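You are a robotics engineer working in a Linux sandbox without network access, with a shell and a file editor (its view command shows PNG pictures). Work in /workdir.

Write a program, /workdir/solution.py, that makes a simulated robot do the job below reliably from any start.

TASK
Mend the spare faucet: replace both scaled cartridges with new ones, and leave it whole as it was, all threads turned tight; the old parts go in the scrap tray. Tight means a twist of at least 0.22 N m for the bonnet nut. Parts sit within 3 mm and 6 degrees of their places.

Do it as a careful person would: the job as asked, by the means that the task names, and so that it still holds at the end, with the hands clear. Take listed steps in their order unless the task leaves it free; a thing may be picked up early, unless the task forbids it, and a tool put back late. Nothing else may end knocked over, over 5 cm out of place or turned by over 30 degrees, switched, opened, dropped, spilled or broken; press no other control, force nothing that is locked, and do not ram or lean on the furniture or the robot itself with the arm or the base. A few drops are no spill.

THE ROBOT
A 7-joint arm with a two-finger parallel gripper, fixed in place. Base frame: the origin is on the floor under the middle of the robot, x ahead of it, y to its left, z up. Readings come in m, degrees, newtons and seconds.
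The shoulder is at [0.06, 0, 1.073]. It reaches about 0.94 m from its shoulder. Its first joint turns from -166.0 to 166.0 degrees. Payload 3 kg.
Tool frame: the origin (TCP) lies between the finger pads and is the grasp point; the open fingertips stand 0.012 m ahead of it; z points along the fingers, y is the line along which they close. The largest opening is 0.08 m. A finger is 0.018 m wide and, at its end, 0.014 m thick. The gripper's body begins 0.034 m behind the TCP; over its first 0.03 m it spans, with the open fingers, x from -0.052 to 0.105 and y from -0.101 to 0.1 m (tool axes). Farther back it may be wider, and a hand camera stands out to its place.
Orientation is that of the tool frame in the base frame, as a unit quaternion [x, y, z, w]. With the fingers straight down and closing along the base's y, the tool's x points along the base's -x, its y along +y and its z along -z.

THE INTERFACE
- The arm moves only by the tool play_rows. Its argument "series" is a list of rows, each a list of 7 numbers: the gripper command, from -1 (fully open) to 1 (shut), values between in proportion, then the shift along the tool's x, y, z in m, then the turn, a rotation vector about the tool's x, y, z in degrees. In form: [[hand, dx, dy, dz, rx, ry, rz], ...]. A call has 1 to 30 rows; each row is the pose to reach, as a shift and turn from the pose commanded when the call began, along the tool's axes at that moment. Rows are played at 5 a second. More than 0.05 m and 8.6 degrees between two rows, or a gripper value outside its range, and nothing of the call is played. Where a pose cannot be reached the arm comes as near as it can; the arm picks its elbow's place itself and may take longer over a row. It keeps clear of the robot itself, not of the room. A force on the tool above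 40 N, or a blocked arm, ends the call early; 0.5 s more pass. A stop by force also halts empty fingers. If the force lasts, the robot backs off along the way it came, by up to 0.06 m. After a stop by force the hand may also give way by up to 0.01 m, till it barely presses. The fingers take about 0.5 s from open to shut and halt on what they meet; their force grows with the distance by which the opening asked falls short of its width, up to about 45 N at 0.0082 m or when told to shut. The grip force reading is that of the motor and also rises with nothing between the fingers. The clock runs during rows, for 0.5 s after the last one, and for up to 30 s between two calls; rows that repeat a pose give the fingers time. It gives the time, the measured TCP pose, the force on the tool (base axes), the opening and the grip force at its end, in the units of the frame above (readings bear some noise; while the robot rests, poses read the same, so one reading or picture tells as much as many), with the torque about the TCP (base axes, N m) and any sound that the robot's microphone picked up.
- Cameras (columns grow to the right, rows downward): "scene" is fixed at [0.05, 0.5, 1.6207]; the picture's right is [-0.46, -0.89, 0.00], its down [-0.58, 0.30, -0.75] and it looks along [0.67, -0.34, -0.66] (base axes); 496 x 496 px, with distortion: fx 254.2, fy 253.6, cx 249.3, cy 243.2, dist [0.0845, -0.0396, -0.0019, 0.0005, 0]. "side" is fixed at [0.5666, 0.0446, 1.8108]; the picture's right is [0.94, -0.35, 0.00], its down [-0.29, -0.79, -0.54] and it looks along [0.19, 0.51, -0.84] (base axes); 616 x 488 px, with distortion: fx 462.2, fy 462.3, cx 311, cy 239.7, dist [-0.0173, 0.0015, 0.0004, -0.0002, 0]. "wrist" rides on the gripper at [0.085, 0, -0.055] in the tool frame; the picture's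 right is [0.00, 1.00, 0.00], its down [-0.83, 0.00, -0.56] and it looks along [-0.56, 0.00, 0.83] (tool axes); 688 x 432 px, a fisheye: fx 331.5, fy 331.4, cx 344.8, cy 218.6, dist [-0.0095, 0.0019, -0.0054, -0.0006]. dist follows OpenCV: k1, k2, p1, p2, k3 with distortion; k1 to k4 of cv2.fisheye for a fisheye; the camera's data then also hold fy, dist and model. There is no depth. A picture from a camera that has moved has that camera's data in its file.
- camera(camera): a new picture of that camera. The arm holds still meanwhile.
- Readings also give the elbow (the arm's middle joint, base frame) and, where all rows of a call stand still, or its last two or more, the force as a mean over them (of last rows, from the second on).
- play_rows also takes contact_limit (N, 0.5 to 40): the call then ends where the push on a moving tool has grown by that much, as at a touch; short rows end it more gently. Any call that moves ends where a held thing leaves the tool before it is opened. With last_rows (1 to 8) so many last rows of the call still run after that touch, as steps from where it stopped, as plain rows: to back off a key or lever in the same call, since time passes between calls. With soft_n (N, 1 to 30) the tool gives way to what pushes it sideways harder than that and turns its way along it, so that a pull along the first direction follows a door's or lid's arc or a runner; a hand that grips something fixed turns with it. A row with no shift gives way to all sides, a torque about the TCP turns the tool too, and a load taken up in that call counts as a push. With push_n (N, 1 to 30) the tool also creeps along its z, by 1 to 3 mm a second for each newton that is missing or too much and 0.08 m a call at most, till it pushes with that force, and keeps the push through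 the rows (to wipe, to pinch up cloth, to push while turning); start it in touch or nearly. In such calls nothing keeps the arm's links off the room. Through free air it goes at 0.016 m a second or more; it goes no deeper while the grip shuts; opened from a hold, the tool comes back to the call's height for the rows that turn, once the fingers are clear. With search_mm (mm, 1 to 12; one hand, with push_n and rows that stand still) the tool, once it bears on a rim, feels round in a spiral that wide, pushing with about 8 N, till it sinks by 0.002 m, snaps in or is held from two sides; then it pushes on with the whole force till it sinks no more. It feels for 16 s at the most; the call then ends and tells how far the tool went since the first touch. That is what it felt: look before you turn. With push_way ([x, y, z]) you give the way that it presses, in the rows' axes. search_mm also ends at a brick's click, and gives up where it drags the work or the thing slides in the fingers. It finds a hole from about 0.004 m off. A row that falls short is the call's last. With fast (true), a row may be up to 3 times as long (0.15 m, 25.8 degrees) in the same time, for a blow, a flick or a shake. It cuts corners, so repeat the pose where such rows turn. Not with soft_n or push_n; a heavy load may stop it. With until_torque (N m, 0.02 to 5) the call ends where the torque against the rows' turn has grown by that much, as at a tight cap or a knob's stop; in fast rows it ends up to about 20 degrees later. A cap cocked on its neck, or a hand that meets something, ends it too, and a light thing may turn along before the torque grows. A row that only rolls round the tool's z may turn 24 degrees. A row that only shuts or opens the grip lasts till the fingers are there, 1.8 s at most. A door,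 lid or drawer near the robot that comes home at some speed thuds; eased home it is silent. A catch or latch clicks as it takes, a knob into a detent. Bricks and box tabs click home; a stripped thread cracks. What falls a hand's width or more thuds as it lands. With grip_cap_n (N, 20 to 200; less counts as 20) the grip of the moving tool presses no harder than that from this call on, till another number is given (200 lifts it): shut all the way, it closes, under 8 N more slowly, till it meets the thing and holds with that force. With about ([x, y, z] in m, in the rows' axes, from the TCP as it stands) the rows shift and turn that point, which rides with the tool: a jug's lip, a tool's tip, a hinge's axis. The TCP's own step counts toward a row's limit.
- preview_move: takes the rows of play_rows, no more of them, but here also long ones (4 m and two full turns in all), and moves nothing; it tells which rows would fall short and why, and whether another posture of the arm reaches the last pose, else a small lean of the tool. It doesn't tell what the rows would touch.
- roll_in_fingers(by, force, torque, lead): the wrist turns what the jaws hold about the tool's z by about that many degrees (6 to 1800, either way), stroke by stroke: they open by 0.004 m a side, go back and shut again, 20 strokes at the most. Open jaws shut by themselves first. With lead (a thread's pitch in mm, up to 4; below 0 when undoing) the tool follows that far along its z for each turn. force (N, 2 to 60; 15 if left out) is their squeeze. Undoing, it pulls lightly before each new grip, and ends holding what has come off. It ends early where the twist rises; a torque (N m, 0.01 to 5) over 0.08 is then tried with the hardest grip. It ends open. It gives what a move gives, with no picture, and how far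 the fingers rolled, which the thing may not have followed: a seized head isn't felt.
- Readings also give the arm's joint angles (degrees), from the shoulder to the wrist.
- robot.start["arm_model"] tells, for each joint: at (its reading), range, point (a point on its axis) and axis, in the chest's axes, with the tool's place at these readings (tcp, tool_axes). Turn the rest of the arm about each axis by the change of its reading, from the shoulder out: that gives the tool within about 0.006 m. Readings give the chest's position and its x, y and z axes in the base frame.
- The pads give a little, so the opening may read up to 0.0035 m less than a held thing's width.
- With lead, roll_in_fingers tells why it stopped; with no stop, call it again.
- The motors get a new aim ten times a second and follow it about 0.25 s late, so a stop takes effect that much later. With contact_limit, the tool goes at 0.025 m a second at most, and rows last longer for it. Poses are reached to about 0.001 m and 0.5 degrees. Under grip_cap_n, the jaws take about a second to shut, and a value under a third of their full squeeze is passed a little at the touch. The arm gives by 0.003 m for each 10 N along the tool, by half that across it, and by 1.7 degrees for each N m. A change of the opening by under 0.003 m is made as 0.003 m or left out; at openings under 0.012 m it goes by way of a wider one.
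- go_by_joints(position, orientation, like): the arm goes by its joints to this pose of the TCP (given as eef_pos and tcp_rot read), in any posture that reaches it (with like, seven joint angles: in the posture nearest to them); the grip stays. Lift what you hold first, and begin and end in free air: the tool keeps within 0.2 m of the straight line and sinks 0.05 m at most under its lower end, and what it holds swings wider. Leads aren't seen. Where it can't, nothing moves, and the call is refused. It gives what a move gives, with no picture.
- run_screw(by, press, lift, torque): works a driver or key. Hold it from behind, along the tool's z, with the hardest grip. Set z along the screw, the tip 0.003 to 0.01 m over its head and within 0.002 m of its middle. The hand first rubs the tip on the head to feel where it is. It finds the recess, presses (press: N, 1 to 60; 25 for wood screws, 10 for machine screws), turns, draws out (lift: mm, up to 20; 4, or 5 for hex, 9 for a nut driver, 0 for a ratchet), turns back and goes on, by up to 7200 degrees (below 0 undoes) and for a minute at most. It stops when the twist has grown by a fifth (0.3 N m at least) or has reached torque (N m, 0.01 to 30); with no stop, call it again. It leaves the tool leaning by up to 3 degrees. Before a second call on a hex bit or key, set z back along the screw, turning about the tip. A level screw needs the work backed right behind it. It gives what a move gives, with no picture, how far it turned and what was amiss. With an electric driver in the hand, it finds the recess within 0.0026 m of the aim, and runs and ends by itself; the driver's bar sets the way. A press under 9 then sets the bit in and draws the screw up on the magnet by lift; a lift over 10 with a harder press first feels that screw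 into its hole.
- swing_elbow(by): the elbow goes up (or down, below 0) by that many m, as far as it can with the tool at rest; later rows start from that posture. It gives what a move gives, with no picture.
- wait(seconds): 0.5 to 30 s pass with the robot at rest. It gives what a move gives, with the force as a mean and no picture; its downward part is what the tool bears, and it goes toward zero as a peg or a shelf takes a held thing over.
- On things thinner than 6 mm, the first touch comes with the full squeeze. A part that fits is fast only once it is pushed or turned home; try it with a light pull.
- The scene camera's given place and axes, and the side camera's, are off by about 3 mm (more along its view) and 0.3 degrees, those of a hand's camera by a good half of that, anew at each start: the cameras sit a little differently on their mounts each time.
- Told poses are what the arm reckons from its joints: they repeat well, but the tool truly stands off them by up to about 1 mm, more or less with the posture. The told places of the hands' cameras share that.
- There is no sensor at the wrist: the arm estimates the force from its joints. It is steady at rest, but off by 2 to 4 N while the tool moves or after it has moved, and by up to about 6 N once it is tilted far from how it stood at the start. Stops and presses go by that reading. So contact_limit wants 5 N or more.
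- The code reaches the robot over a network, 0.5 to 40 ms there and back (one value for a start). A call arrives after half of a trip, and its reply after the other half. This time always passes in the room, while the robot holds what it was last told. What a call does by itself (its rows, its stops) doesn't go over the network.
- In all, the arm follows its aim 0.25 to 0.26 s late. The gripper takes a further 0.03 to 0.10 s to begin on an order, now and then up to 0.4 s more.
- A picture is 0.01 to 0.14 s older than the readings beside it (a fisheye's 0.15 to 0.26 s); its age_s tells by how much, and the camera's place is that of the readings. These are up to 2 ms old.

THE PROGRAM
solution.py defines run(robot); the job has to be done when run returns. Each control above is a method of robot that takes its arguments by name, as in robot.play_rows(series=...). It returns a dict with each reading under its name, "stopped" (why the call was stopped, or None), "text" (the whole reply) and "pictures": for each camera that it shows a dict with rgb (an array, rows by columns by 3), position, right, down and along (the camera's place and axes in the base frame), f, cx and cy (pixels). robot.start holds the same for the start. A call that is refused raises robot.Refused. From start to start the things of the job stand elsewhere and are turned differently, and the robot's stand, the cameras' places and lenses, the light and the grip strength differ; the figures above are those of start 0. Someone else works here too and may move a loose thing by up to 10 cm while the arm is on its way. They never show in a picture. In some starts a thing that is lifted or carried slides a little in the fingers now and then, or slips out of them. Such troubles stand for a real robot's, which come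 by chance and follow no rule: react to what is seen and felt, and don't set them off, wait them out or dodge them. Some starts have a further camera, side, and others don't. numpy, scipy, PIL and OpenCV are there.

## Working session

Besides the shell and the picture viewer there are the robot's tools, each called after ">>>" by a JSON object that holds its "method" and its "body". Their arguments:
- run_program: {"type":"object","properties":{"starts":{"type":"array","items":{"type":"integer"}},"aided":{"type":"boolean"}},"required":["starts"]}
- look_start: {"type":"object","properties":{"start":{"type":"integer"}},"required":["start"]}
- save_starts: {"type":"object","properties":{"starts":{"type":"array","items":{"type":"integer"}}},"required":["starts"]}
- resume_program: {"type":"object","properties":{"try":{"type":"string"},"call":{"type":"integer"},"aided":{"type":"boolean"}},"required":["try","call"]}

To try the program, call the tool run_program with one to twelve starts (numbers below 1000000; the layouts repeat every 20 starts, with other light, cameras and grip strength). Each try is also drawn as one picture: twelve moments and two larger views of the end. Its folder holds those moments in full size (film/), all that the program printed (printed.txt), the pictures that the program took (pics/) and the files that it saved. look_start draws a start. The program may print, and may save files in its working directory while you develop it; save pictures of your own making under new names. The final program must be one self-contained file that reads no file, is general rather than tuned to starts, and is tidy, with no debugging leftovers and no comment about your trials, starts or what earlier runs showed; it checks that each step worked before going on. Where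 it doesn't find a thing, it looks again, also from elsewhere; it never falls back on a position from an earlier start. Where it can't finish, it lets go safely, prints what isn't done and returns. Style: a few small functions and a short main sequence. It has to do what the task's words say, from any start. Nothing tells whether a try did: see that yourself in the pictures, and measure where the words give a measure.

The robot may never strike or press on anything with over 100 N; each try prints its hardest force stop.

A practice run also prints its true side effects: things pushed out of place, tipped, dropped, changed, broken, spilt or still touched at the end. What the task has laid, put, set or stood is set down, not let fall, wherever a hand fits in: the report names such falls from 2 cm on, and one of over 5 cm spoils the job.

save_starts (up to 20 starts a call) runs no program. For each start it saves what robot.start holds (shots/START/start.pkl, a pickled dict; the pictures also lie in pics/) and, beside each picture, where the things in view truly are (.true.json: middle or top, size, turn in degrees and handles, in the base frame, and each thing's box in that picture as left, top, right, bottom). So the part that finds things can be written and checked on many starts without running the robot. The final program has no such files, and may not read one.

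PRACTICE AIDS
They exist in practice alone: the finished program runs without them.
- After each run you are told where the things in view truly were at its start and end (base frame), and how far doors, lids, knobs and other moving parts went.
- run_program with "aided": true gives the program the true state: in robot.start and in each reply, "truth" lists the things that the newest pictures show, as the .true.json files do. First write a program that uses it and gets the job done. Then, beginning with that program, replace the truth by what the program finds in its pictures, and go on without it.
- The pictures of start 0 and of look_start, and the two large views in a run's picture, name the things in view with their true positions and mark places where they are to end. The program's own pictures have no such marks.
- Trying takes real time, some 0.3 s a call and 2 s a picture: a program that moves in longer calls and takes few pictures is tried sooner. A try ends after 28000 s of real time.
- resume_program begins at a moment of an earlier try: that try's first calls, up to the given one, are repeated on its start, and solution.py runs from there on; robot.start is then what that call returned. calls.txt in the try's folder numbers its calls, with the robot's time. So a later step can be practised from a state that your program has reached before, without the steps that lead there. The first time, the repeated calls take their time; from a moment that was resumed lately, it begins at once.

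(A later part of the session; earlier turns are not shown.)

```bash
cd /workdir; cat src/f_bench.py src/g_survey.py
```

```text
# ------------------------------------------------------ room for the hand

MARGINS = (0.002, 0.006, 0.011, 0.018)
ROOM_WORTH = np.array([-99, 0, 1.8, 2.6, 2.8])
HOVER = 0.028
LEANS = range(-30, 70, 5)


def box(x, y, z):
    """Points on the faces of a box, given in mm."""
    points = grid(*[np.linspace(low, high, int(np.ceil((high - low) / step)) + 1)
                    for (low, high), step in zip((x, y, z), (9, 9, 20))])
    return MM * points[((points == points.min(0)) | (points == points.max(0))).any(1)]


def ball(radius, count):
    """Points on the lower half of a ball."""
    down, turn = np.arange(0.5, count) / count, 2.4 * np.arange(count)
    out = np.sqrt(1 - down ** 2)
    return radius * np.c_[out * np.cos(turn), out * np.sin(turn), -down]


HAND = np.vstack([box((-22, 22), (-102, 102), (-54, -34)), box((-32, 32), (-102, 102), (-90, -62)),
                  box((-54, -20), (-25, 25), (-100, -40)), box((68, 108), (-18, 18), (-88, -46)),
                  box((32, 68), (-12, 12), (-88, -64)), *[ball(0.055, 60) * [1, 1, -1] - z * UP for z in (0.14, 0.18, 0.22, 0.27)]])
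# Balls that fill the forearm: how far back from the wrist, how far out to its left, and their radius.
FOREARM_BALLS = ((0, 0, 0.065), (0.06, 0, 0.065), (0.12, 0, 0.065), (0.18, 0, 0.065),
                 (0, 0.075, 0.065), (0.07, 0.08, 0.05), (0.13, 0.06, 0.055))


def hand_points(poses, opening, load=np.zeros((0, 3))):
    """Points on the fingers, their load, the hand, the wrist and the forearm, for many poses."""
    half = opening / 2 / MM
    finger = np.vstack([box((-10, 10), (half, half + 14), (-8, 12)), box((-10, 10), (half, half + 26), (-34, -16))])
    axes = hand_axes(poses[:, 3], poses[:, 4])
    hand = poses[:, None, :3] + np.vstack([HAND, load, finger, finger * [1, -1, 1]]) @ np.swapaxes(axes, 1, 2)
    joint, back = wrist(poses)
    left = unit(np.cross(axes[..., 2], back))
    arm = [(joint + far * back + out * left)[:, None] + ball(radius, 50) for far, out, radius in FOREARM_BALLS]
    return np.concatenate([hand, *arm], 1)


@dataclass(eq=False)
class Part:
    shape: Shape
    foot: np.ndarray
    yaw: float = None       # of the hand that last held it there
    turned: float = 0.0     # since the start

    @property
    def bar(self):
        return self.foot, self.foot, self.shape.radius, self.foot[2] + self.shape.length


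class Bench:
    """What stands on the counter, and where."""

    def __init__(self, feet):
        self.floor = feet[0, 2] - KNOB.seat * MM
        self.parts = [Part(shape, np.r_[foot[:2], self.floor + shape.seat * MM])
                      for foot, trim in zip(feet, TRIMS) for shape in (BOSS, OLD, NUT, trim)]
        self.valves = [part for part in self.parts if part.shape is BOSS]

    def chart(self, high_views, views):
        """Chart everything else, and find the new cartridges."""
        faucet = relief(self.bars(self.parts)) > 0
        away = depth_inside(~faucet)
        self.bare = bare_chart(views, self.floor, (away > 0.005) & (away < 0.05))
        self.tray = tray_chart(high_views, self.floor)
        near = (away > 0.005) & (away < 0.3) & (np.linalg.norm(PLACES - SHOULDER[:2], axis=2) < 0.96)
        places = PLACES[::2, ::2][near[::2, ::2]]
        found = standing_in_all(NEW, high_views, places, self.floor + 0.003)
        say('cartridges', *[np.r_[m, f] for m, f in found])
        self.parts += [Part(NEW, foot) for match, foot in found[:2]]
        known = depth_inside(relief(self.bars(self.parts)) == 0) < 0.012
        points = surface_points(high_views)
        tall = points[(points[:, 2] > self.floor + 0.09) & (np.abs(away[cells(points)] - 0.18) < 0.15)]
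        self.panel = Panel(tall, high_views, self.valves[0].foot, self.floor)
        clutter = clutter_chart(points[self.panel.distance(points) > 0.02], self.floor)
        self.clutter = np.where(known, 0, clutter) + self.floor

    def stack(self, place):
        """The parts at one place, from the bottom up."""
        return [part for part in self.parts if np.linalg.norm((part.foot - place)[:2]) < 0.006]

    def fitted(self, part):
        return self.stack(part.foot)[0] in self.valves

    def spares(self):
        """The new cartridges that are not fitted yet."""
        return [part for part in self.parts if part.shape is NEW and not self.fitted(part)]

    def bars(self, parts):
        """The faucet's board, deck and spout, and the given parts."""
        cold, hot = (valve.foot for valve in self.valves)
        along, middle = unit(hot - cold), (hot + cold) / 2
        back = np.cross(along, UP)
        board = [(middle + b * back - 0.114 * along, middle + b * back + 0.114 * along, 0.012, self.floor + 0.03)
                 for b in np.linspace(-0.05, 0.038, 6)]
        return [*board, (cold, hot, 0.03, self.floor + 0.046), (middle, middle, 0.02, self.floor + 0.075),
                (middle, middle - 0.105 * back, 0.013, self.floor + 0.118), *[part.bar for part in parts]]

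    def heights(self, parts):
        return np.maximum(self.clutter, relief(self.bars(parts)))

    def apart_from(self, place):
        return [part for part in self.parts if part not in self.stack(place)]

    def room(self, poses, opening, parts):
        """For each pose, how many of the margins the hand keeps among the given parts; 0 if it is out of reach."""
        heights = self.heights(parts)
        charts = [cv2.dilate(heights, disc(margin)) + 0.003 for margin in MARGINS]
        room = np.zeros(len(poses), int)
        tried = np.flatnonzero(reachable(poses))
        for some in np.array_split(tried, len(tried) // 200 + 1):
            points = hand_points(poses[some], opening)
            i, j = cells(points)
            aside = self.panel.distance(points).min(1)
            room[some] = sum((points[..., 2] > chart[i, j]).all(1) & (aside > margin + 0.003)
                             for chart, margin in zip(charts, MARGINS))
        return room

    def porch(self, poses, opening):
        """The poses, shifted out from under the instruction board."""
        return np.c_[poses[:, :3] + self.panel.sidestep(hand_points(poses, opening)), poses[:, 3:]]

    def access(self, poses, opening, parts):
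        """The least room at each pose and on the way out from it."""
        room = self.room(poses, opening, parts)
        some = np.flatnonzero(room)
        raised = poses[some] + 0.04 * RISE
        room[some] = np.min([room[some], *[self.room(p, opening, parts) for p in (raised, self.porch(raised, opening))]], 0)
        return room

    def grip_for(self, part, leans=LEANS, among=None):
        """The yaw and lean with which the hand gets at a part best, and the room it has."""
        at = part.foot + part.shape.grip * MM * UP
        usual = bearing(at) if part.yaw is None else part.yaw
        poses = grid(*at[:, None], usual + span(300, 5), leans)
        room = self.access(poses, part.shape.opening, among or self.apart_from(part.foot))
        change, lean = np.abs(poses[:, 3:] - [usual, 0]).T
        merit = ROOM_WORTH[room] - lean / 40 - 0.6 * (lean > 0) - change / 200 - 0.5 * (change > 0) * (part.yaw is not None)
        say('grip', part.shape.name, poses[merit.argmax(), 3:], room[merit.argmax()])
        return *poses[merit.argmax(), 3:], room[merit.argmax()]

    def spares_to_take(self, valve):
        """The spare to fit at a bare valve, preceded by the other if that has to be set aside first."""
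        spares = sorted(self.spares(), key=lambda part: np.linalg.norm(part.foot - valve.foot))
        if len(spares) == 1:
            return spares
        fixed = [part for part in self.parts if part not in spares]
        later = [*self.valves, Part(TRIM, valve.foot)]
        plans = []
        for first, second in (spares, spares[::-1]):
            now = min(self.grip_for(first)[2], 3)
            plans += [(min(now, self.grip_for(second, among=later)[2]), [first]),
                      (min(now, self.grip_for(second, among=fixed)[2]) - 0.9, [first, second])]
        return max(plans, key=lambda plan: plan[0])[1]

    def stroke_for(self, valve):
        """The lowest yaw and the angle of the widest stroke in which the hand keeps clear at a valve's nut."""
        at = np.r_[valve[:2], self.floor + (NUT.seat + NUT.grip) * MM]
        yaws = bearing(at) + np.arange(-90, 186, 3)
        room = self.room(grid(*at[:, None], yaws, [0]), NUT.opening, self.apart_from(valve))
        for angle in range(84, 20, -3):
            least = np.lib.stride_tricks.sliding_window_view(room, angle // 3 + 1).min(1)
            if least.max() >= (2 if angle > 40 else 1):
                return yaws[least.argmax()], angle
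        raise Trouble("the hand has no room to turn the nut")

    def free(self):
        """The bare counter."""
        things = cv2.erode(self.clutter, disc(0.005)) > self.floor + 0.012
        return self.bare & ~things & (relief(self.bars(self.parts)) == 0)

    def needed(self, places, shape):
        """Whether a part at each place would be in the way of the arm when it takes a spare."""
        needed = np.zeros(len(places), bool)
        for spare in self.spares():
            yaw, lean, _ = self.grip_for(spare, among=[part for part in self.parts if part.shape in (BOSS, *TRIMS)])
            points = hand_points(np.r_[spare.foot + NEW.grip * MM * UP, yaw, lean][None], NEW.opening)[0]
            low = points[points[:, 2] < self.floor + max(shape.length + 0.02, 0.07)]
            needed |= cKDTree(low[:, :2]).query(places)[0] < shape.radius + 0.02
        return needed

    def spot_for(self, shape, free, height, near, yaw, lean):
        """A free place for a part, near another, and the yaw with which the hand can set it there."""
        spare = (depth_inside(free) - shape.radius)[::3, ::3]
        places, spare = PLACES[::3, ::3][spare > 0.003], spare[spare > 0.003]
        merit = 110 * np.minimum(spare, 0.02) - 14 * np.linalg.norm(places - near[:2], axis=1) - 2 * self.needed(places, shape)
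        picks, yaws = np.argsort(-merit)[:300], yaw + span(270, 15)
        poses = grid(picks, [0], [height + shape.grip * MM], yaws, [lean])
        poses[:, :2] = places[poses[:, 0].astype(int)]
        room = self.access(poses, shape.opening, self.parts).reshape(len(picks), len(yaws))
        if abs(lean) > 5:
            room = np.minimum(room, self.access(poses * [1, 1, 1, 1, 0], shape.opening, self.parts).reshape(room.shape).max(1)[:, None])
        if not room.any():
            raise Trouble(f"there is no free place for the {shape.name}")
        # Glass is charted lower than it is, so the fingers stay away from low things too.
        aside = hand_axes(poses[:, 3])[:, :2, 1] * (shape.opening / 2 + 0.01)
        apart = depth_inside(self.clutter < self.floor + 0.005)[cells(np.array([poses[:, :2] + aside, poses[:, :2] - aside]))].min(0)
        merit = merit[picks, None] + 0.7 * ROOM_WORTH[room] - np.abs(yaws - yaw) / 150 + 40 * apart.clip(0, 0.04).reshape(room.shape)
        best = poses[merit.argmax()]
        say('spot', shape.name, best, 'room', self.access(best[None], shape.opening, self.parts), 'spare', depth_inside(free)[cells(best)] - shape.radius, 'apart', apart[merit.argmax()])
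        return np.r_[best[:2], height], best[3]

    def route(self, start, end, opening, load):
        """A short and low path between two poses on which the hand and its load keep clear."""
        heights = cv2.dilate(self.heights(self.parts), disc(0.008))

        def hazard(path):
            steps = np.vstack([np.linspace(a, b, 2 + int(np.linalg.norm((b - a) / [0.01, 0.01, 0.01, 5, 5])))
                               for a, b in zip([start, *path], path)])
            points = hand_points(steps, opening, load)
            over, aside = (points[..., 2] - heights[cells(points)]).min(1), self.panel.distance(points).min(1)
            return (0.014 - over).clip(0).sum() + 3 * (0.012 - aside).clip(0).sum() + 0.03 * (~supple(steps)).sum()

        out, back = self.porch(np.array([start, end]), opening)
        inward = np.r_[0.1 * square_to(SHOULDER - (start + end)[:3] / 2, UP), 0, 0]
        turns = [[], [np.r_[out[:3], end[3:]]], [np.r_[back[:3], start[3:]]]]
        turns += [[np.r_[(p + inward)[:3], start[3:]], np.r_[(p + inward)[:3], end[3:]]] for p in (out, back)]
        paths = [(0, [end])]
        for rise in np.arange(0, 0.25, 0.015):
            height = min(start[2], end[2]) + rise
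            for vias in turns:
                level = [np.r_[p[:2], max(height, low), p[3:]] for p, low in [(out, start[2]), *[(p, 0) for p in vias], (back, end[2])]]
                paths.append((0.02 + rise + 0.02 * len(vias), [out, *map(within_reach, level), back, end]))
        best = np.inf, None
        for effort, path in sorted(paths, key=lambda item: item[0]):
            if effort < best[0]:
                best = min(best, (effort + 4 * hazard(path), path), key=lambda item: item[0])
        if hazard(best[1]) > 0.01: say('hazard', hazard(best[1]))  # DBG
        return best[1]


# --------------------------------------------------------------- the survey

# Along the faucet, behind it and above its knobs (m), and the yaw from square to it.
HIGH_VANTAGES = [(a, -0.13 + 0.06 * (i % 2), 0.24, 0) for i, a in enumerate(np.linspace(-0.22, 0.13, 8))]
LOW_VANTAGES = [(0.02, -0.02, 0.1, 0), (-0.1, -0.02, 0.1, 90), (-0.03, -0.02, 0.1, 180), (-0.03, -0.03, 0.1, 135)]


def first_sight(arm):
    """Roughly where the knobs are; looks from other places until they show."""
    views = [View(picture) for picture in arm.robot.start["pictures"].values()]
    for turn in (35, 10, 60, -20, -50, None):
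        feet, match = find_knobs(views)
        if match > 0.4:
            return feet
        if turn is not None:
            arm.move(np.r_[SHOULDER - 0.45 * hand_axes(turn)[:, 0] + 0.17 * UP, turn, 0])
            views = [arm.look(), arm.look("scene")]
    raise Trouble("the faucet is nowhere to be seen")


def look_around(arm, feet, vantages):
    along = unit(feet[1] - feet[0])
    back = np.cross(along, UP)
    views = []
    for a, b, height, turn in vantages:
        yaw = np.degrees(np.arctan2(back[1], back[0])) + turn
        arm.move(within_reach(np.r_[feet.mean(0) + a * along + b * back + (KNOB_HEIGHT + height) * UP, yaw, 0]))
        views.append(arm.look())
    return views


def feel_top(arm, place, force=0):
    """Set the shut fingers on a place and press; gives the height at which they bear."""
    arm.grip(0)
    hover = np.r_[place + (FINGERTIP + 0.012) * UP, arm.yaw, 0]
    arm.settle(hover)
    touched = arm.go(hover - 0.032 * RISE, contact_limit=6)
    if touched and force:
        arm.press(0.012, force)
    height = arm.at[2] - FINGERTIP
    arm.move(hover + 0.005 * RISE)
    if not touched:
        raise Trouble("the fingers felt nothing where a part should be")
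    return height


def survey(arm):
    """Calibrate the wrist camera on the knobs and chart the counter."""
    feet = first_sight(arm)
    high = look_around(arm, feet, HIGH_VANTAGES)
    feet, _ = find_knobs(high[3:6])
    views = high + look_around(arm, feet, LOW_VANTAGES)
    _, feet = calibrate(views, feet)
    top = feet[0] + KNOB_HEIGHT * UP
    arm.move(np.r_[top + 0.04 * UP, arm.yaw, 0])
    arm.mount, feet = calibrate(views, feet, feel_top(arm, top) - KNOB_HEIGHT)
    say('mount', arm.mount * 1000, feet, terr(KNOBS[0], feet[0]), terr(KNOBS[1], feet[1]))
    bench = Bench(feet)
    bench.chart(high, views)
    globals()['KEEP'] = dict(mount=arm.mount, feet=feet, clutter=bench.clutter.astype(np.float16), bare=bench.bare, tray=bench.tray, new=[p.foot for p in bench.parts[8:]], panel=bench.panel.__dict__)  # DBG
    return bench
```

```bash
cd /workdir; cat src/h_fitter.py src/i_main.py src/dbg.py; cat off.py lg.py mk.sh mx.sh ed.py zoom.py
```

```text
# ----------------------------------------------------------------- handling

class Fitter:
    """Takes parts, carries them and puts them down or on."""

    def __init__(self, arm, bench):
        self.arm, self.bench = arm, bench
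        self.held = None        # the part in the hand, its foot in the tool's axes and the lean that rights it
        self.hang, self.lean = np.zeros(3), 0.0

    def travel(self, pose):
        load = np.zeros((0, 3))
        if self.held:
            load = self.hang + (ball(self.held.shape.radius, 40) * [1, 1, 0]) @ hand_axes(0, self.lean)
        self.arm.move(*self.bench.route(self.arm.pose, within_reach(pose), self.arm.width, load))

    def locate(self, part, view):
        """Correct the place of a part and those stacked with it; gives by how much."""
        feet = [part.foot]
        if part in self.bench.spares() and part.yaw is None:
            feet = [np.r_[part.foot[:2], self.bench.floor + rise] for rise in (0, HOLDER_FLOOR)]
        found = [standing(part.shape, view, foot, 0.015) for foot in feet]
        if len(found) > 1: say('heights', [round(float(m), 3) for _, m in found])  # DBG
        foot, match = max(found, key=lambda item: item[1])
        say('see', part.shape.name, foot, 'moved', (foot - part.foot) * 1000, 'match', match, terr(part.shape, foot))
        if match < 0.12:
            raise Trouble(f"the {part.shape.name} is not where it was")
        shift = foot - part.foot
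        for other in self.bench.stack(part.foot):
            other.foot = other.foot + shift
        return np.linalg.norm(shift[:2])

    def hover_over(self, foot):
        """The height at which the hand waits over the parts at a place."""
        return np.r_[foot[:2], max(part.bar[3] for part in self.bench.stack(foot)) + HOVER]

    def grasp(self, part, yaw=None):
        """Look at a part from close by, and shut the fingers on it."""
        arm, shape, square = self.arm, part.shape, yaw
        SPY.tag = 'grasp ' + shape.name  # DBG
        arm.grip(shape.opening)
        for _ in range(3):
            yaw, lean, room = self.bench.grip_for(part, [0] if shape is NUT else LEANS) if square is None else (square, 0, 1)
            if not room:
                raise Trouble(f"the hand has no room at the {shape.name}")
            self.travel(np.r_[self.hover_over(part.foot), yaw, lean])
            if self.locate(part, arm.look()) < 0.005:
                break
        pose = np.r_[part.foot + shape.grip * MM * UP, yaw, lean]
        arm.settle(np.r_[pose[:2], arm.at[2] - 0.008, yaw, lean])
        arm.go(np.r_[pose[:2], arm.at[2] - 0.004, yaw, lean], pose, contact_limit=8)
        if arm.at[2] > pose[2] + 0.003:
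            raise Trouble(f"the fingers did not get down to the {shape.name}")
        arm.grip(0)
        if abs(arm.width - shape.width * MM) > 0.004:
            raise Trouble(f"the fingers missed the {shape.name}")
        self.held, self.lean, part.yaw = part, arm.lean, yaw
        self.hang = (part.foot - arm.at) @ arm.axes * [1, 0, 1]
        self.slid = False
        self.bench.parts.remove(part)

    def check_hold(self):
        """See how the part hangs in the fingers; gives the picture."""
        arm, shape = self.arm, self.held.shape
        view = arm.look()
        say('nominal', self.hang * 1000, terr(shape, arm.at + arm.axes @ self.hang))
        slide, swing = hanging(shape, view, arm.at, arm.axes, self.lean)
        if slide or swing:
            say('SLID')
        return view

    def unscrew(self, nut):
        """Undo the nut stroke by stroke, until it follows a light pull."""
        arm = self.arm
        yaw, angle = self.bench.stroke_for(nut.foot)
        say('stroke', yaw, angle)
        self.grasp(nut, yaw)
        SPY.tag = 'unscrew'  # DBG
        for turned in range(angle, 1800, angle):
            arm.roll(-angle, -angle * PITCH, step=7 if turned == angle else 22)
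            if turned > 1000:
                height = arm.at[2]
                arm.roll(0, -0.004)
                if arm.at[2] > height + 0.003:
                    return
                arm.roll(0, 0.004)
            arm.regrip(NUT.opening - 0.004, angle)
        raise Trouble("the nut does not come off")

    def work_loose(self, cartridge):
        """Twist a cartridge to and fro while drawing it up, so that its seals let go before the faucet lifts."""
        arm = self.arm
        yaw, angle = self.bench.stroke_for(cartridge.foot)
        self.grasp(cartridge, yaw)
        SPY.tag = 'loosen'  # DBG
        clear, half = arm.at[2] + 0.019, min(angle / 2, 22)
        for _ in range(8):
            turns = np.array([half, 2 * half, half, 0] * 4)
            arm.move(np.r_[arm.at, yaw, 0])
            arm.play([[0, 0, 0, -0.0006 * i, 0, 0, -turn] for i, turn in enumerate(turns, 1)], contact_limit=10)
            if arm.at[2] > clear:
                return
        raise Trouble(f"the {cartridge.shape.name} is stuck")

    def take(self, part):
        """Get a part off its place and draw it straight up, clear of what it sat on."""
        arm, fitted = self.arm, self.bench.fitted(part)
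        if fitted and part.shape is NUT:
            self.unscrew(part)
        elif fitted and part.shape in (OLD, NEW):
            self.work_loose(part)
        else:
            self.grasp(part)
        SPY.tag = 'lift ' + part.shape.name  # DBG
        if fitted and part.shape in TRIMS:  # DBG
            for i in range(7): arm.roll(0, -0.001)  # DBG
        top = max([part.foot[2] + 0.018, *[other.bar[3] for other in self.bench.stack(part.foot)]])
        start, end = arm.pose, self.over(np.r_[part.foot[:2], top + 0.014], arm.yaw)
        if arm.go(start + 0.012 * RISE, contact_limit=35) or arm.reply["wrist_force"][2] < -10:
            arm.go(start, contact_limit=25)
            self.release(part.foot)
            raise Trouble(f"the {part.shape.name} is stuck")
        arm.move(np.r_[start[:2], end[2], start[3:]], step=0.015)
        self.check_hold()

    def over(self, foot, yaw):
        """The hand's pose that has the held part upright with its foot at a place."""
        return np.r_[foot - hand_axes(yaw, self.lean) @ self.hang, yaw, self.lean]

    def lower(self, foot, yaw, force):
        """Go down until the held part bears; gives how far its foot is above the place."""
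        arm, pose = self.arm, self.over(foot, yaw)
        arm.settle(np.r_[pose[:2], arm.at[2] - 0.012, pose[3:]])
        for _ in range(3):
            before = arm.at[2]
            arm.go(np.r_[pose[:2], before - 0.004, pose[3:]], pose - 0.008 * RISE, contact_limit=force)
            if arm.at[2] < pose[2] + 0.003 or arm.at[2] > before - 0.001 or arm.reply["wrist_force"][2] > force / 2:
                break
        say('gap', (arm.at - pose[:3]) * 1000)
        return arm.at[2] - pose[2]

    def release(self, foot):
        arm, part = self.arm, self.held
        arm.grip(part.shape.opening)
        part.turned += arm.yaw - part.yaw
        part.foot, part.yaw, self.held = foot, arm.yaw, None
        self.bench.parts.append(part)
        arm.move(np.r_[arm.at[:2], self.hover_over(foot)[2], arm.yaw, arm.lean], step=0.015)

    def set_down(self, free, height, near):
        """Stand the held part on a free place; tries elsewhere if something is in the way."""
        shape = self.held.shape
        SPY.tag = 'set ' + shape.name  # DBG
        for _ in range(4):
            foot, yaw = self.bench.spot_for(shape, free, height, near, self.arm.yaw, self.lean)
            self.travel(self.over(foot + (HOVER + 0.005) * UP, yaw))
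            self.check_hold()
            if abs(self.lower(foot, yaw, 5)) < 0.006:
                return self.release(foot)
            self.arm.move(self.over(foot + 0.06 * UP, yaw))
            free = free & (np.linalg.norm(PLACES - foot[:2], axis=2) > 0.025)
        raise Trouble(f"the {shape.name} does not get down to the counter")

    def park(self, valve):
        self.set_down(self.bench.free(), self.bench.floor, valve.foot)

    def scrap(self, _):
        bench = self.bench
        SPY.tag = 'tray'  # DBG
        middle = np.r_[PLACES[bench.tray].mean(0), bench.floor]
        self.travel(self.over(middle + 0.09 * UP, self.arm.yaw))
        bench.tray = tray_chart([self.arm.look()], bench.floor)
        middle = np.r_[PLACES[bench.tray].mean(0), bench.floor]
        say('tray', middle, bench.tray.sum() * CELL ** 2, [t['centre'] for t in true('scrap')])
        inside = (depth_inside(bench.tray) > 0.006) & (relief([part.bar for part in bench.parts]) == 0)
        self.set_down(inside, bench.floor + 0.004, middle)

    def seat_on(self, valve):
        return np.r_[valve.foot[:2], self.bench.floor + self.held.shape.seat * MM]

    def offer(self, valve, yaw, force, play):
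        """Bring the held part over a valve and lower it on, until it is within some play of its seat."""
        SPY.tag = 'offer ' + self.held.shape.name  # DBG
        for nudge in (0, 0, 0.0015, -0.0015, 0.003, -0.003):
            for _ in range(3):
                self.travel(self.over(self.hover_over(valve.foot), yaw))
                if self.locate(self.bench.stack(valve.foot)[-1], self.check_hold()) < 0.005:
                    break
            if self.lower(self.seat_on(valve) + nudge * hand_axes(yaw)[:, 0], yaw, force) < play:
                return
            self.arm.move(self.arm.pose + 0.015 * RISE)
        raise Trouble(f"the {self.held.shape.name} does not go on")

    def push_on(self, valve):
        """Set the held part on a valve as it sat at the start, and press it home with the fingertips."""
        arm, part, seat = self.arm, self.held, self.seat_on(valve)
        yaw, _, room = self.bench.grip_for(Part(part.shape, seat, part.yaw - part.turned), [self.lean])
        if abs(self.lean) > (32 if room >= 2 else 2):
            self.park(valve)
            self.take(part)
            yaw, _, room = self.bench.grip_for(Part(part.shape, seat, part.yaw - part.turned), [self.lean])
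        self.offer(valve, yaw, 8, 0.0195 if part.shape is NEW else 0.004)
        SPY.tag = 'push'  # DBG
        if part.shape is NEW:
            arm.press(arm.at[2] - self.over(seat, yaw)[2], 22)
        self.release(self.seat_on(valve))
        if abs(arm.lean) > 2:
            yaw, _, _ = self.bench.grip_for(Part(part.shape, part.foot), [0])
            self.travel(np.r_[self.hover_over(part.foot), yaw, 0])
        top = part.foot + (part.shape.length + (0.0022 if part.shape in TRIMS else -0.0005)) * UP
        for force in (30, 33):
            proud = feel_top(arm, top, force) - top[2]
            say('top', part.shape.name, proud)
            if proud < 0.0015:
                return
        part.foot = part.foot + proud * UP
        raise Trouble(f"the {part.shape.name} does not go home")

    def wind_up(self):
        """Turn on in small steps; tells whether the nut bore the full twist."""
        twists = [0, 0]
        while len(twists) < 10 and min(twists[-2:]) < 0.42 and twists[-1] < 0.6:
            self.arm.roll(2)
            twists.append(self.arm.reply["moment"][2])
            if len(twists) > 4 and max(twists) < 0.25:
                break
        say('wind', np.array(twists[2:]))
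        return min(twists[-2:]) >= 0.42 or twists[-1] >= 0.6

    def screw_on(self, valve):
        """Set the held nut on its thread, run it down and tighten it."""
        arm = self.arm
        yaw, angle = self.bench.stroke_for(valve.foot)
        self.offer(valve, yaw + angle, 6, 0.0085)
        SPY.tag = 'screw'  # DBG
        turned = 0
        while turned < 1800:
            start, near = arm.yaw, turned + angle > 980
            turn = start - yaw - 12 * near
            stopped = arm.roll(turn, turn * PITCH, step=5 if near else 22, until_torque=0.25 if near else 0.45)
            turned += start - arm.yaw
            if stopped and self.wind_up():
                break
            arm.regrip(NUT.opening - 0.004, arm.yaw - yaw - angle)
        say('turned', turned, arm.reply['moment'])
        self.release(self.seat_on(valve))


def mend(fitter, valve):
    bench = fitter.bench
    _, old, nut, trim = bench.stack(valve.foot)
    def shift(part, put):
        fitter.take(part); put(valve)
    shift(trim, fitter.park)
    shift(nut, fitter.park)
    shift(old, fitter.scrap)
    *others, new = bench.spares_to_take(valve)
    say('plan', len(others))
    for other in others:
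        shift(other, fitter.park)
    shift(new, fitter.push_on)
    shift(nut, fitter.screw_on)
    shift(trim, fitter.push_on)


def run(robot):
    arm = Arm(robot)
    bench = survey(arm)
    fitter = Fitter(arm, bench)
    try:
        for valve in bench.valves[::-1]:
            mend(fitter, valve)
        arm.move(arm.pose + 0.1 * RISE)
        print('done')
    except Trouble as trouble:
        print('TROUBLE', SPY.tag, trouble); say('TROUBLE', trouble)
        SPY.tag = 'after'
        arm.look(); arm.grip(0.08)
        fitter.held = None
        fitter.travel(np.r_[bench.valves[0].foot[:2], 1.1, 40, 0])
        feet = np.array([v.foot + 0.045 * UP for v in bench.valves])
        look_around(arm, feet, HIGH_VANTAGES[::-1])


# ---- development harness
import pickle, time as _time, traceback
class Spy:
    def __init__(s, robot):
        s._r = robot; s.start = robot.start; s.Refused = robot.Refused; s.shots = []; s.tag = ''; s.truth = robot.start.get('truth', []); s.n = 0; s.last = robot.start
    def camera(s, camera):
        r = s._r.camera(camera=camera); s.n += 1; s.truth = r.get('truth', [])
        s.shots.append(dict(camera=camera, tag=s.tag, call=s.n, truth=s.truth, at=s.last['eef_pos'], rot=s.last['tcp_rot'], width=s.last['grip_width'], time=s.last['time']))
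        return r
    def play_rows(s, **kw):
        r = s._r.play_rows(**kw); s.n += 1; s.last = r
        skip = ('stops so far','time','eef_pos','tcp_rot','wrist_force','moment','grip_width','gripper_force','joint','elbow','chest','mean force')
        extra = ' | '.join(l for l in r['text'].split('\n') if not l.startswith(skip))
        extra = extra.replace("; the commanded pose now lies on the row's line, as far along as the tool got", '').replace('the force on the tool changed by as much as was asked', 'TOUCH')
        ax = Rotation.from_quat(r['tcp_rot']).as_matrix()
        s.log.write(f"{s.n} [{r['time']:.1f}] {s.tag} n={len(kw['series'])} { {k: v for k, v in kw.items() if k != 'series'} or ''} p={r['eef_pos']} yaw={np.degrees(np.arctan2(-ax[0,1], ax[1,1])):.1f} lean={np.degrees(np.arctan2(ax[2,0], -ax[2,2])):.1f} F={r['wrist_force']} Mz={r['moment'][2]} w={r['grip_width']} gf={r['gripper_force']} q4={r['joint angles'][3]} q7={r['joint angles'][6]} {extra}\n")
        return r
    def __getattr__(s, k):
        return getattr(s._r, k)
SPY = None
def say(*a):
    line = f"#{SPY.n} [{SPY.last['time']:.0f}] " + ' '.join(str(np.round(np.array(x, float), 4).tolist()) if isinstance(x, (np.ndarray, float, np.floating)) else str(x) for x in a)
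    SPY.log.write('   ' + line + '\n'); SPY.log.flush()
def true(name):
    return [t for t in SPY.truth if name in t['name'] and 'centre' in t]
def terr(shape, foot):
    key = {'new cartridge': 'brass', 'valve body': 'XX'}.get(shape.name, shape.name)
    if 'and sleeve' in key: key = key[:-11]; foot = foot + 0.045 * UP
    ts = true(key)
    if not ts: return ''
    h = .034 if 'knob' in key else shape.length
    t = min(ts, key=lambda t: np.linalg.norm(np.array(t['centre']) - foot))
    return f"ERR {np.round((foot + h / 2 * UP - t['centre']) * 1000, 1).tolist()} tilt {t.get('tilt')}"
_run = run
def run(robot):
    global SPY
    SPY = Spy(robot); SPY.log = open('log.txt', 'w'); t0 = _time.process_time()
    try: _run(SPY)
    except Exception: print(traceback.format_exc()[-420:]); SPY.log.write(traceback.format_exc())
    SPY.log.close(); pickle.dump(globals().get('KEEP'), open('keep.pkl', 'wb')); pickle.dump(SPY.shots, open('shots.pkl', 'wb')); print('cpu', round(_time.process_time() - t0))
import glob,pickle,json,time,sys,os
from geo import load
def src(*names): return ''.join(open(f'/workdir/src/{n}.py').read() for n in names)
def shots(d):
    S=pickle.load(open(d+'/shots.pkl','rb')); fs=[f for f in sorted(glob.glob(d+'/pics/*.png'),key=lambda f:int(os.path.basename(f).split('_')[0])) if not os.path.basename(f).startswith('000')]
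    assert len(fs)==len(S),(len(fs),len(S))
    for s,f in zip(S,fs): s['file']=f
    return S
def tr(s,name): return [t for t in s['truth'] if name in t['name'] and 'centre' in t]
import sys,re
# lg.py dir [from to] : condensed log; with range prints all lines
d=sys.argv[1]; L=open(f'runs/{d}/log.txt').read().split('\n')
def num(l):
    m=re.match(r'\s*#?(\d+) ',l); return int(m.group(1)) if m else -1
def short(l):
    l=re.sub(r'stops so far[^|]*','',l); l=re.sub(r"\{'contact_limit': (\d+)\}",r'L\1',l); l=re.sub(r' q4=\S+ q7=\S+','',l); l=l.replace(', ',',').replace('stopped in row','stop').replace('knob and sleeve','trim').replace(' cartridge','').replace('tilt ','t')
    l=re.sub(r'(-?\d+\.\d\d)\d+(?=[,\]]| )',lambda m:m.group(0) if abs(float(m.group(0)))<1.3 and 'hang' not in l and 'nominal' not in l else m.group(1)[:-1],l)
    return l.strip()[:190]
if len(sys.argv)>3:
    for l in L:
        if int(sys.argv[2])<=num(l)<=int(sys.argv[3]): print(short(l))
else:
    pat=sys.argv[2] if len(sys.argv)>2 else r'TROUBLE|SLID|left the|Error'
    for l in L:
        if re.search(pat,l): print(short(l))
#!/bin/bash
cd /workdir; cat src/[a-i]_*.py src/dbg.py > solution.py; python3 -m py_compile solution.py && wc -l solution.py
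#!/bin/bash
cd /workdir; cat src/[a-h]_*.py src/x_exp.py src/dbg.py > solution.py; python3 -m py_compile solution.py
def sub(f,a,b,n=1):
    s=open(f'/workdir/src/{f}.py').read(); assert a in s,(f,a); open(f'/workdir/src/{f}.py','w').write(s.replace(a,b,n))
def between(f,a,b,new):
    s=open(f'/workdir/src/{f}.py').read(); i=s.index(a); j=s.index(b,i) if b else len(s); open(f'/workdir/src/{f}.py','w').write(s[:i]+new+s[j:])
import sys,numpy as np,cv2
from geo import *
def crop(f,c,half=0.045,size=480,gain=None):
    """virtual pinhole view centred on point c, world up = picture up"""
    cam=load(f); c=np.array(c,float); a=c-cam['position']; d=np.linalg.norm(a); a/=d
    r=np.cross(a,[0,0,1.]); r/=np.linalg.norm(r); dn=np.cross(a,r)
    u=np.linspace(-half,half,size); P=c+u[None,:,None]*r+u[:,None,None]*dn
    uv=project(cam,P).astype(np.float32)
    im=cv2.remap(cam['rgb'][:,:,::-1],uv[...,0],uv[...,1],cv2.INTER_CUBIC)
    im=(255*(im/255.)**0.7).astype(np.uint8)
    cv2.putText(im,f[5:8]+' '+f.split('/')[-1][:3],(3,14),0,0.5,(0,255,255),1)
    return im
def sheet(ims,n,out='v/a.png'):
    ims=list(ims)
    while len(ims)%n: ims.append(np.zeros_like(ims[0]))
    cv2.imwrite(out,np.vstack([np.hstack(ims[i:i+n]) for i in range(0,len(ims),n)]))
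def P(r,n): return f'runs/{r:03d}_start18/pics/{n:03d}_wrist.png'
if __name__=='__main__':
    V=(0.503,0.267)
    L=[(4,12,(*V,.96)),(3,15,(.506,.417,.96)),(17,511,(.598,.24,.88)),(16,479,(.593,.12,.885)),(16,498,(*V,.94)),(5,73,(*V,.94)),(13,347,(.407,.222,.875)),(10,256,(*V,.94)),(11,285,(*V,.92)),(12,299,(.44,.527,.895)),(11,273,(*V,.99)),(13,341,(*V,.94))]
    sheet([crop(P(r,n),c,size=450) for r,n,c in L],4)
```

```bash
cd /workdir; ls runs/034_start200 | head -20; ls runs/034_start200/pics | wc -l; python3 lg.py 034_start200 '^   #' | head -60 | cut -c1-170; cat mock.py | head -60
```

```text
calls.txt
film
film.png
keep.pkl
log.txt
pics
printed.txt
shots.pkl
solution.py
110
#30 [42] mount [0.6151,0.6804,1.7,-0.2843,-5.0,-0.0625] [[0.6397,0.385,0.9505],[0.628,0.534,0.9505]] ERR [-1.3,0.0,-0.5] t0 ERR [-2.0,-0.0,-0.5] t0
#30 [42]s [0.254,0.6457,0.6307,0.8689] [0.2042,0.699,0.6505,0.8576] [0.1046,0.7135,0.08,0.87] [0.0931,0.6933,0.0717,0.8625] [0.0653,0.7325,0.0502,0.8565]
#31 [73] grip hot trim [43.2,0.0] 4
#33 [78] see hot trim [0.629,0.5344,0.9055] moved [1.0,0.4375,0.0] match 0.7121 ERR [-1.0,0.4,-0.5] t0
#47 [95] nominal [-0.7,0.0,47.8] ERR [0.1,0.3,1.1] t0
#47 [95] hang hot trim [-1.5,0.0,2.1,0.25] 0.5 0.4799
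#47 [95] grip new [47.1,-20.0] 4
#47 [95] grip new [45.5,0.0] 0
#47 [95] spot hot trim [0.525,0.595,0.907,28.4,0.2977] room [4.0] spare 0.0222 apart 0.0804
#49 [106] nominal [-0.7,0.0,47.8] ERR [-0.5,0.0,0.7] t0
#49 [106] hang hot trim [-1.1,-0.1,2.1,0.25] 0.4 0.4459
#51 [110] gap [0.3429,0.3398,0.0003]
#53 [112] stroke 40.2 72
#56 [117] see bonnet nut [0.6296,0.5346,0.9175] moved [0.5625,0.1875,0.0] match 0.7304 ERR [-0.4,0.6,0.0] t0
#99 [202] nominal [-0.4,-0.0,26.1] ERR [-0.9,1.2,0.5] t0
#99 [202] hang bonnet nut [0.3,-0.25,-0.8,0.0] 0.9 0.7413
#99 [202] SLID
#99 [202] grip new [47.1,-20.0] 4
#99 [202] grip new [45.5,0.0] 0
#99 [202] spot bonnet nut [0.51,0.3325,0.8855,112.0,-0.4304] room [3.0] spare 0.0222 apart 0.0555
#101 [211] nominal [-0.4,-0.0,26.1] ERR [-1.0,0.7,0.6] t0
#101 [211] hang bonnet nut [0.1,-0.1,-0.75,0.1] 1.0 0.865
#101 [211] SLID
#103 [215] gap [-0.0474,0.2119,0.3986]
#108 [224] see scaled [0.6288,0.534,0.9055] moved [-0.75,-0.625,0.0] match 0.5924 ERR [-1.2,-0.0,-0.2] t0
#121 [245] nominal [0.0,0.0,56.8] ERR [-1.6,0.2,-0.0] t0
#121 [245] hang scaled [-1.3,-0.25,0.8,-0.8] 0.6 0.53
#124 [252] tray [0.6323,0.2339,0.8595] 0.0114 [[0.636,0.237,0.872]]
#124 [252] grip new [47.1,-20.0] 4
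#124 [252] grip new [45.5,0.0] 0
#124 [252] spot scaled [0.63,0.235,0.9205,40.6,-0.2155] room [4.0] spare 0.0315 apart 0.02
#126 [256] nominal [0.0,0.0,56.8] ERR [-1.4,0.6,-0.3] t0
#126 [256] hang scaled [-1.25,-0.1,1.0,-0.75] 0.7 0.6721
#128 [260] gap [-0.4384,0.1385,-0.2]
#130 [262] grip new [47.1,-20.0] 4
#130 [262] grip new [45.5,0.0] 0
#130 [262] grip new [45.5,0.0] 0
#130 [262] grip new [45.5,0.0] 0
#130 [262] grip new [47.1,-20.0] 1
#130 [262] grip new [47.1,-20.0] 4
#130 [262] plan 0
#131 [264] grip new [47.1,-20.0] 4
#134 [271] heights [0.323,0.372]
#134 [271] see new [0.6468,0.6311,0.8655] moved [1.0625,0.375,-3.3] match 0.3721 ERR [-1.2,-0.9,-0.2] t0
#141 [280] nominal [19.2,-0.0,54.1] ERR [-1.2,-0.1,-0.4] t0
#141 [280] hang new [1.6,-0.5,0.1,8.75] 0.3 0.3781
#141 [280] grip new [12.1,-20.0] 4
#143 [282] nominal [19.2,-0.0,54.1] ERR [-1.4,-0.5,-0.3] t0
#143 [282] hang new [-1.25,-0.3,1.9,2.1] 0.5 0.47
#143 [282] see valve body [0.6285,0.5338,0.9055] moved [-0.3125,-0.1875,0.0] match 0.6575
#148 [290] gap [0.4574,-0.0977,14.1]
#152 [299] grip new [43.1,0.0] 4
#160 [312] top new 0.0001
#161 [313] grip bonnet nut [111.9,0.0] 3
#163 [319] see bonnet nut [0.51,0.3332,0.8595] moved [0.0,0.6875,0.0] match 0.8753 ERR [-1.0,1.2,0.0] t0
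#170 [327] nominal [0.1,0.0,26.1] ERR [-1.5,1.5,-0.7] t0
#170 [327] hang bonnet nut [1.8,-0.5,-1.3,0.1] 1.1 0.9652
#172 [332] nominal [0.1,0.0,26.1] ERR [-1.8,1.7,-0.6] t0
#172 [332] hang bonnet nut [1.8,-0.0,-1.0,0.1] 1.0 0.9354
#172 [332] see new [0.6292,0.5338,0.9055] moved [0.6875,0.0,0.0] match 0.3208 ERR [-0.8,-0.2,-0.2] t2
# offline dry run of the plan on the 20 saved benches, with a kinematic robot
from off import *
from multiprocessing import Pool
exec(src('a_head','b_vision','c_arm','d_stereo','e_chart','f_bench','g_survey','h_fitter','i_main'))
np.set_printoptions(suppress=True,linewidth=200,precision=3)
class SPY: tag=''
LOG=[]
def say(*a):
    if a[0]=='grip' and sys._getframe(2).f_code.co_name in('needed','spares_to_take'): return
    if a[0] in('grip','spot','hazard','stroke','plan'): LOG.append(' '.join(str(np.round(x,3)) if isinstance(x,(np.ndarray,float,np.floating)) else str(x) for x in a))
terr=lambda *a:''; true=lambda n:[]
def bench(s):
    K=pickle.load(open(f'v/bench{s}.pkl','rb')); b=Bench(K['feet']); b.clutter=K['clutter'].astype(np.float32); b.bare=K['bare']; b.tray=K['tray']; b.parts+=[Part(NEW,f) for f in K['new']]
    b.panel=Panel.__new__(Panel); b.panel.__dict__=K['panel']; return b
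class MArm(Arm):
    def __init__(s,pose): s.opening=s.width=0.08; s.set(pose); s.reply=dict(wrist_force=[0,0,0],moment=[0,0,.7]); s.want=0.008
    def set(s,p): s.pose=np.array(p,float); s.at=s.pose[:3]; s.yaw,s.lean=s.pose[3:]; s.axes=hand_axes(s.yaw,s.lean)
    def go(s,*path,**k): s.set(within_reach(path[-1])); return False
    def grip(s,o): s.opening=o; s.width=o or s.want
    def look(s): return None
    def press(s,*a): pass
    def roll(s,*a,**k): pass
class MFit(Fitter):
    def locate(s,p,v): return 0
    def check_hold(s): pass
    def grasp(s,part,yaw=None): s.arm.want=part.shape.width*MM; Fitter.grasp(s,part,yaw)
    def work_loose(s,c): s.grasp(c,s.bench.stroke_for(c.foot)[0])
    def lower(s,foot,yaw,force): s.arm.set(s.over(foot,yaw)); return 0
    def unscrew(s,nut): y,a=s.bench.stroke_for(nut.foot); say('stroke',y,a); s.grasp(nut,y); s.arm.set(s.arm.pose+[0,0,0,a,0])
    def screw_on(s,valve): y,a=s.bench.stroke_for(valve.foot); say('stroke',y,a); s.offer(valve,y+a,6,1); s.release(s.seat_on(valve))
feel_top=lambda arm,top,f=0: top[2]
def job(s):
    global tray_chart
    cv2.setNumThreads(1); LOG.clear(); b=bench(s); tray_chart=lambda *a:b.tray; t=time.time()
    f=MFit(MArm(np.r_[b.valves[0].foot[:2],1.02,170,0]),b)
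    try:
        for v in b.valves[::-1]: mend(f,v)
    except Trouble as e: LOG.append(f'TROUBLE {e}')
    open(f'v/mock{s}.txt','w').write('\n'.join(LOG))
    import re
    return s,'%.0fs'%(time.time()-t),' | '.join(re.sub(r'\s+',' ',l).replace(' cartridge','').replace('grip ','') for l in LOG if re.search(r'grip new|TROUBLE|hazard|spot new|\] [01]$',l))
if __name__=='__main__':
    with Pool(2) as P:
        for r in P.imap(job,[int(a) for a in sys.argv[1:]] or range(20)): print(*r,flush=True)
```

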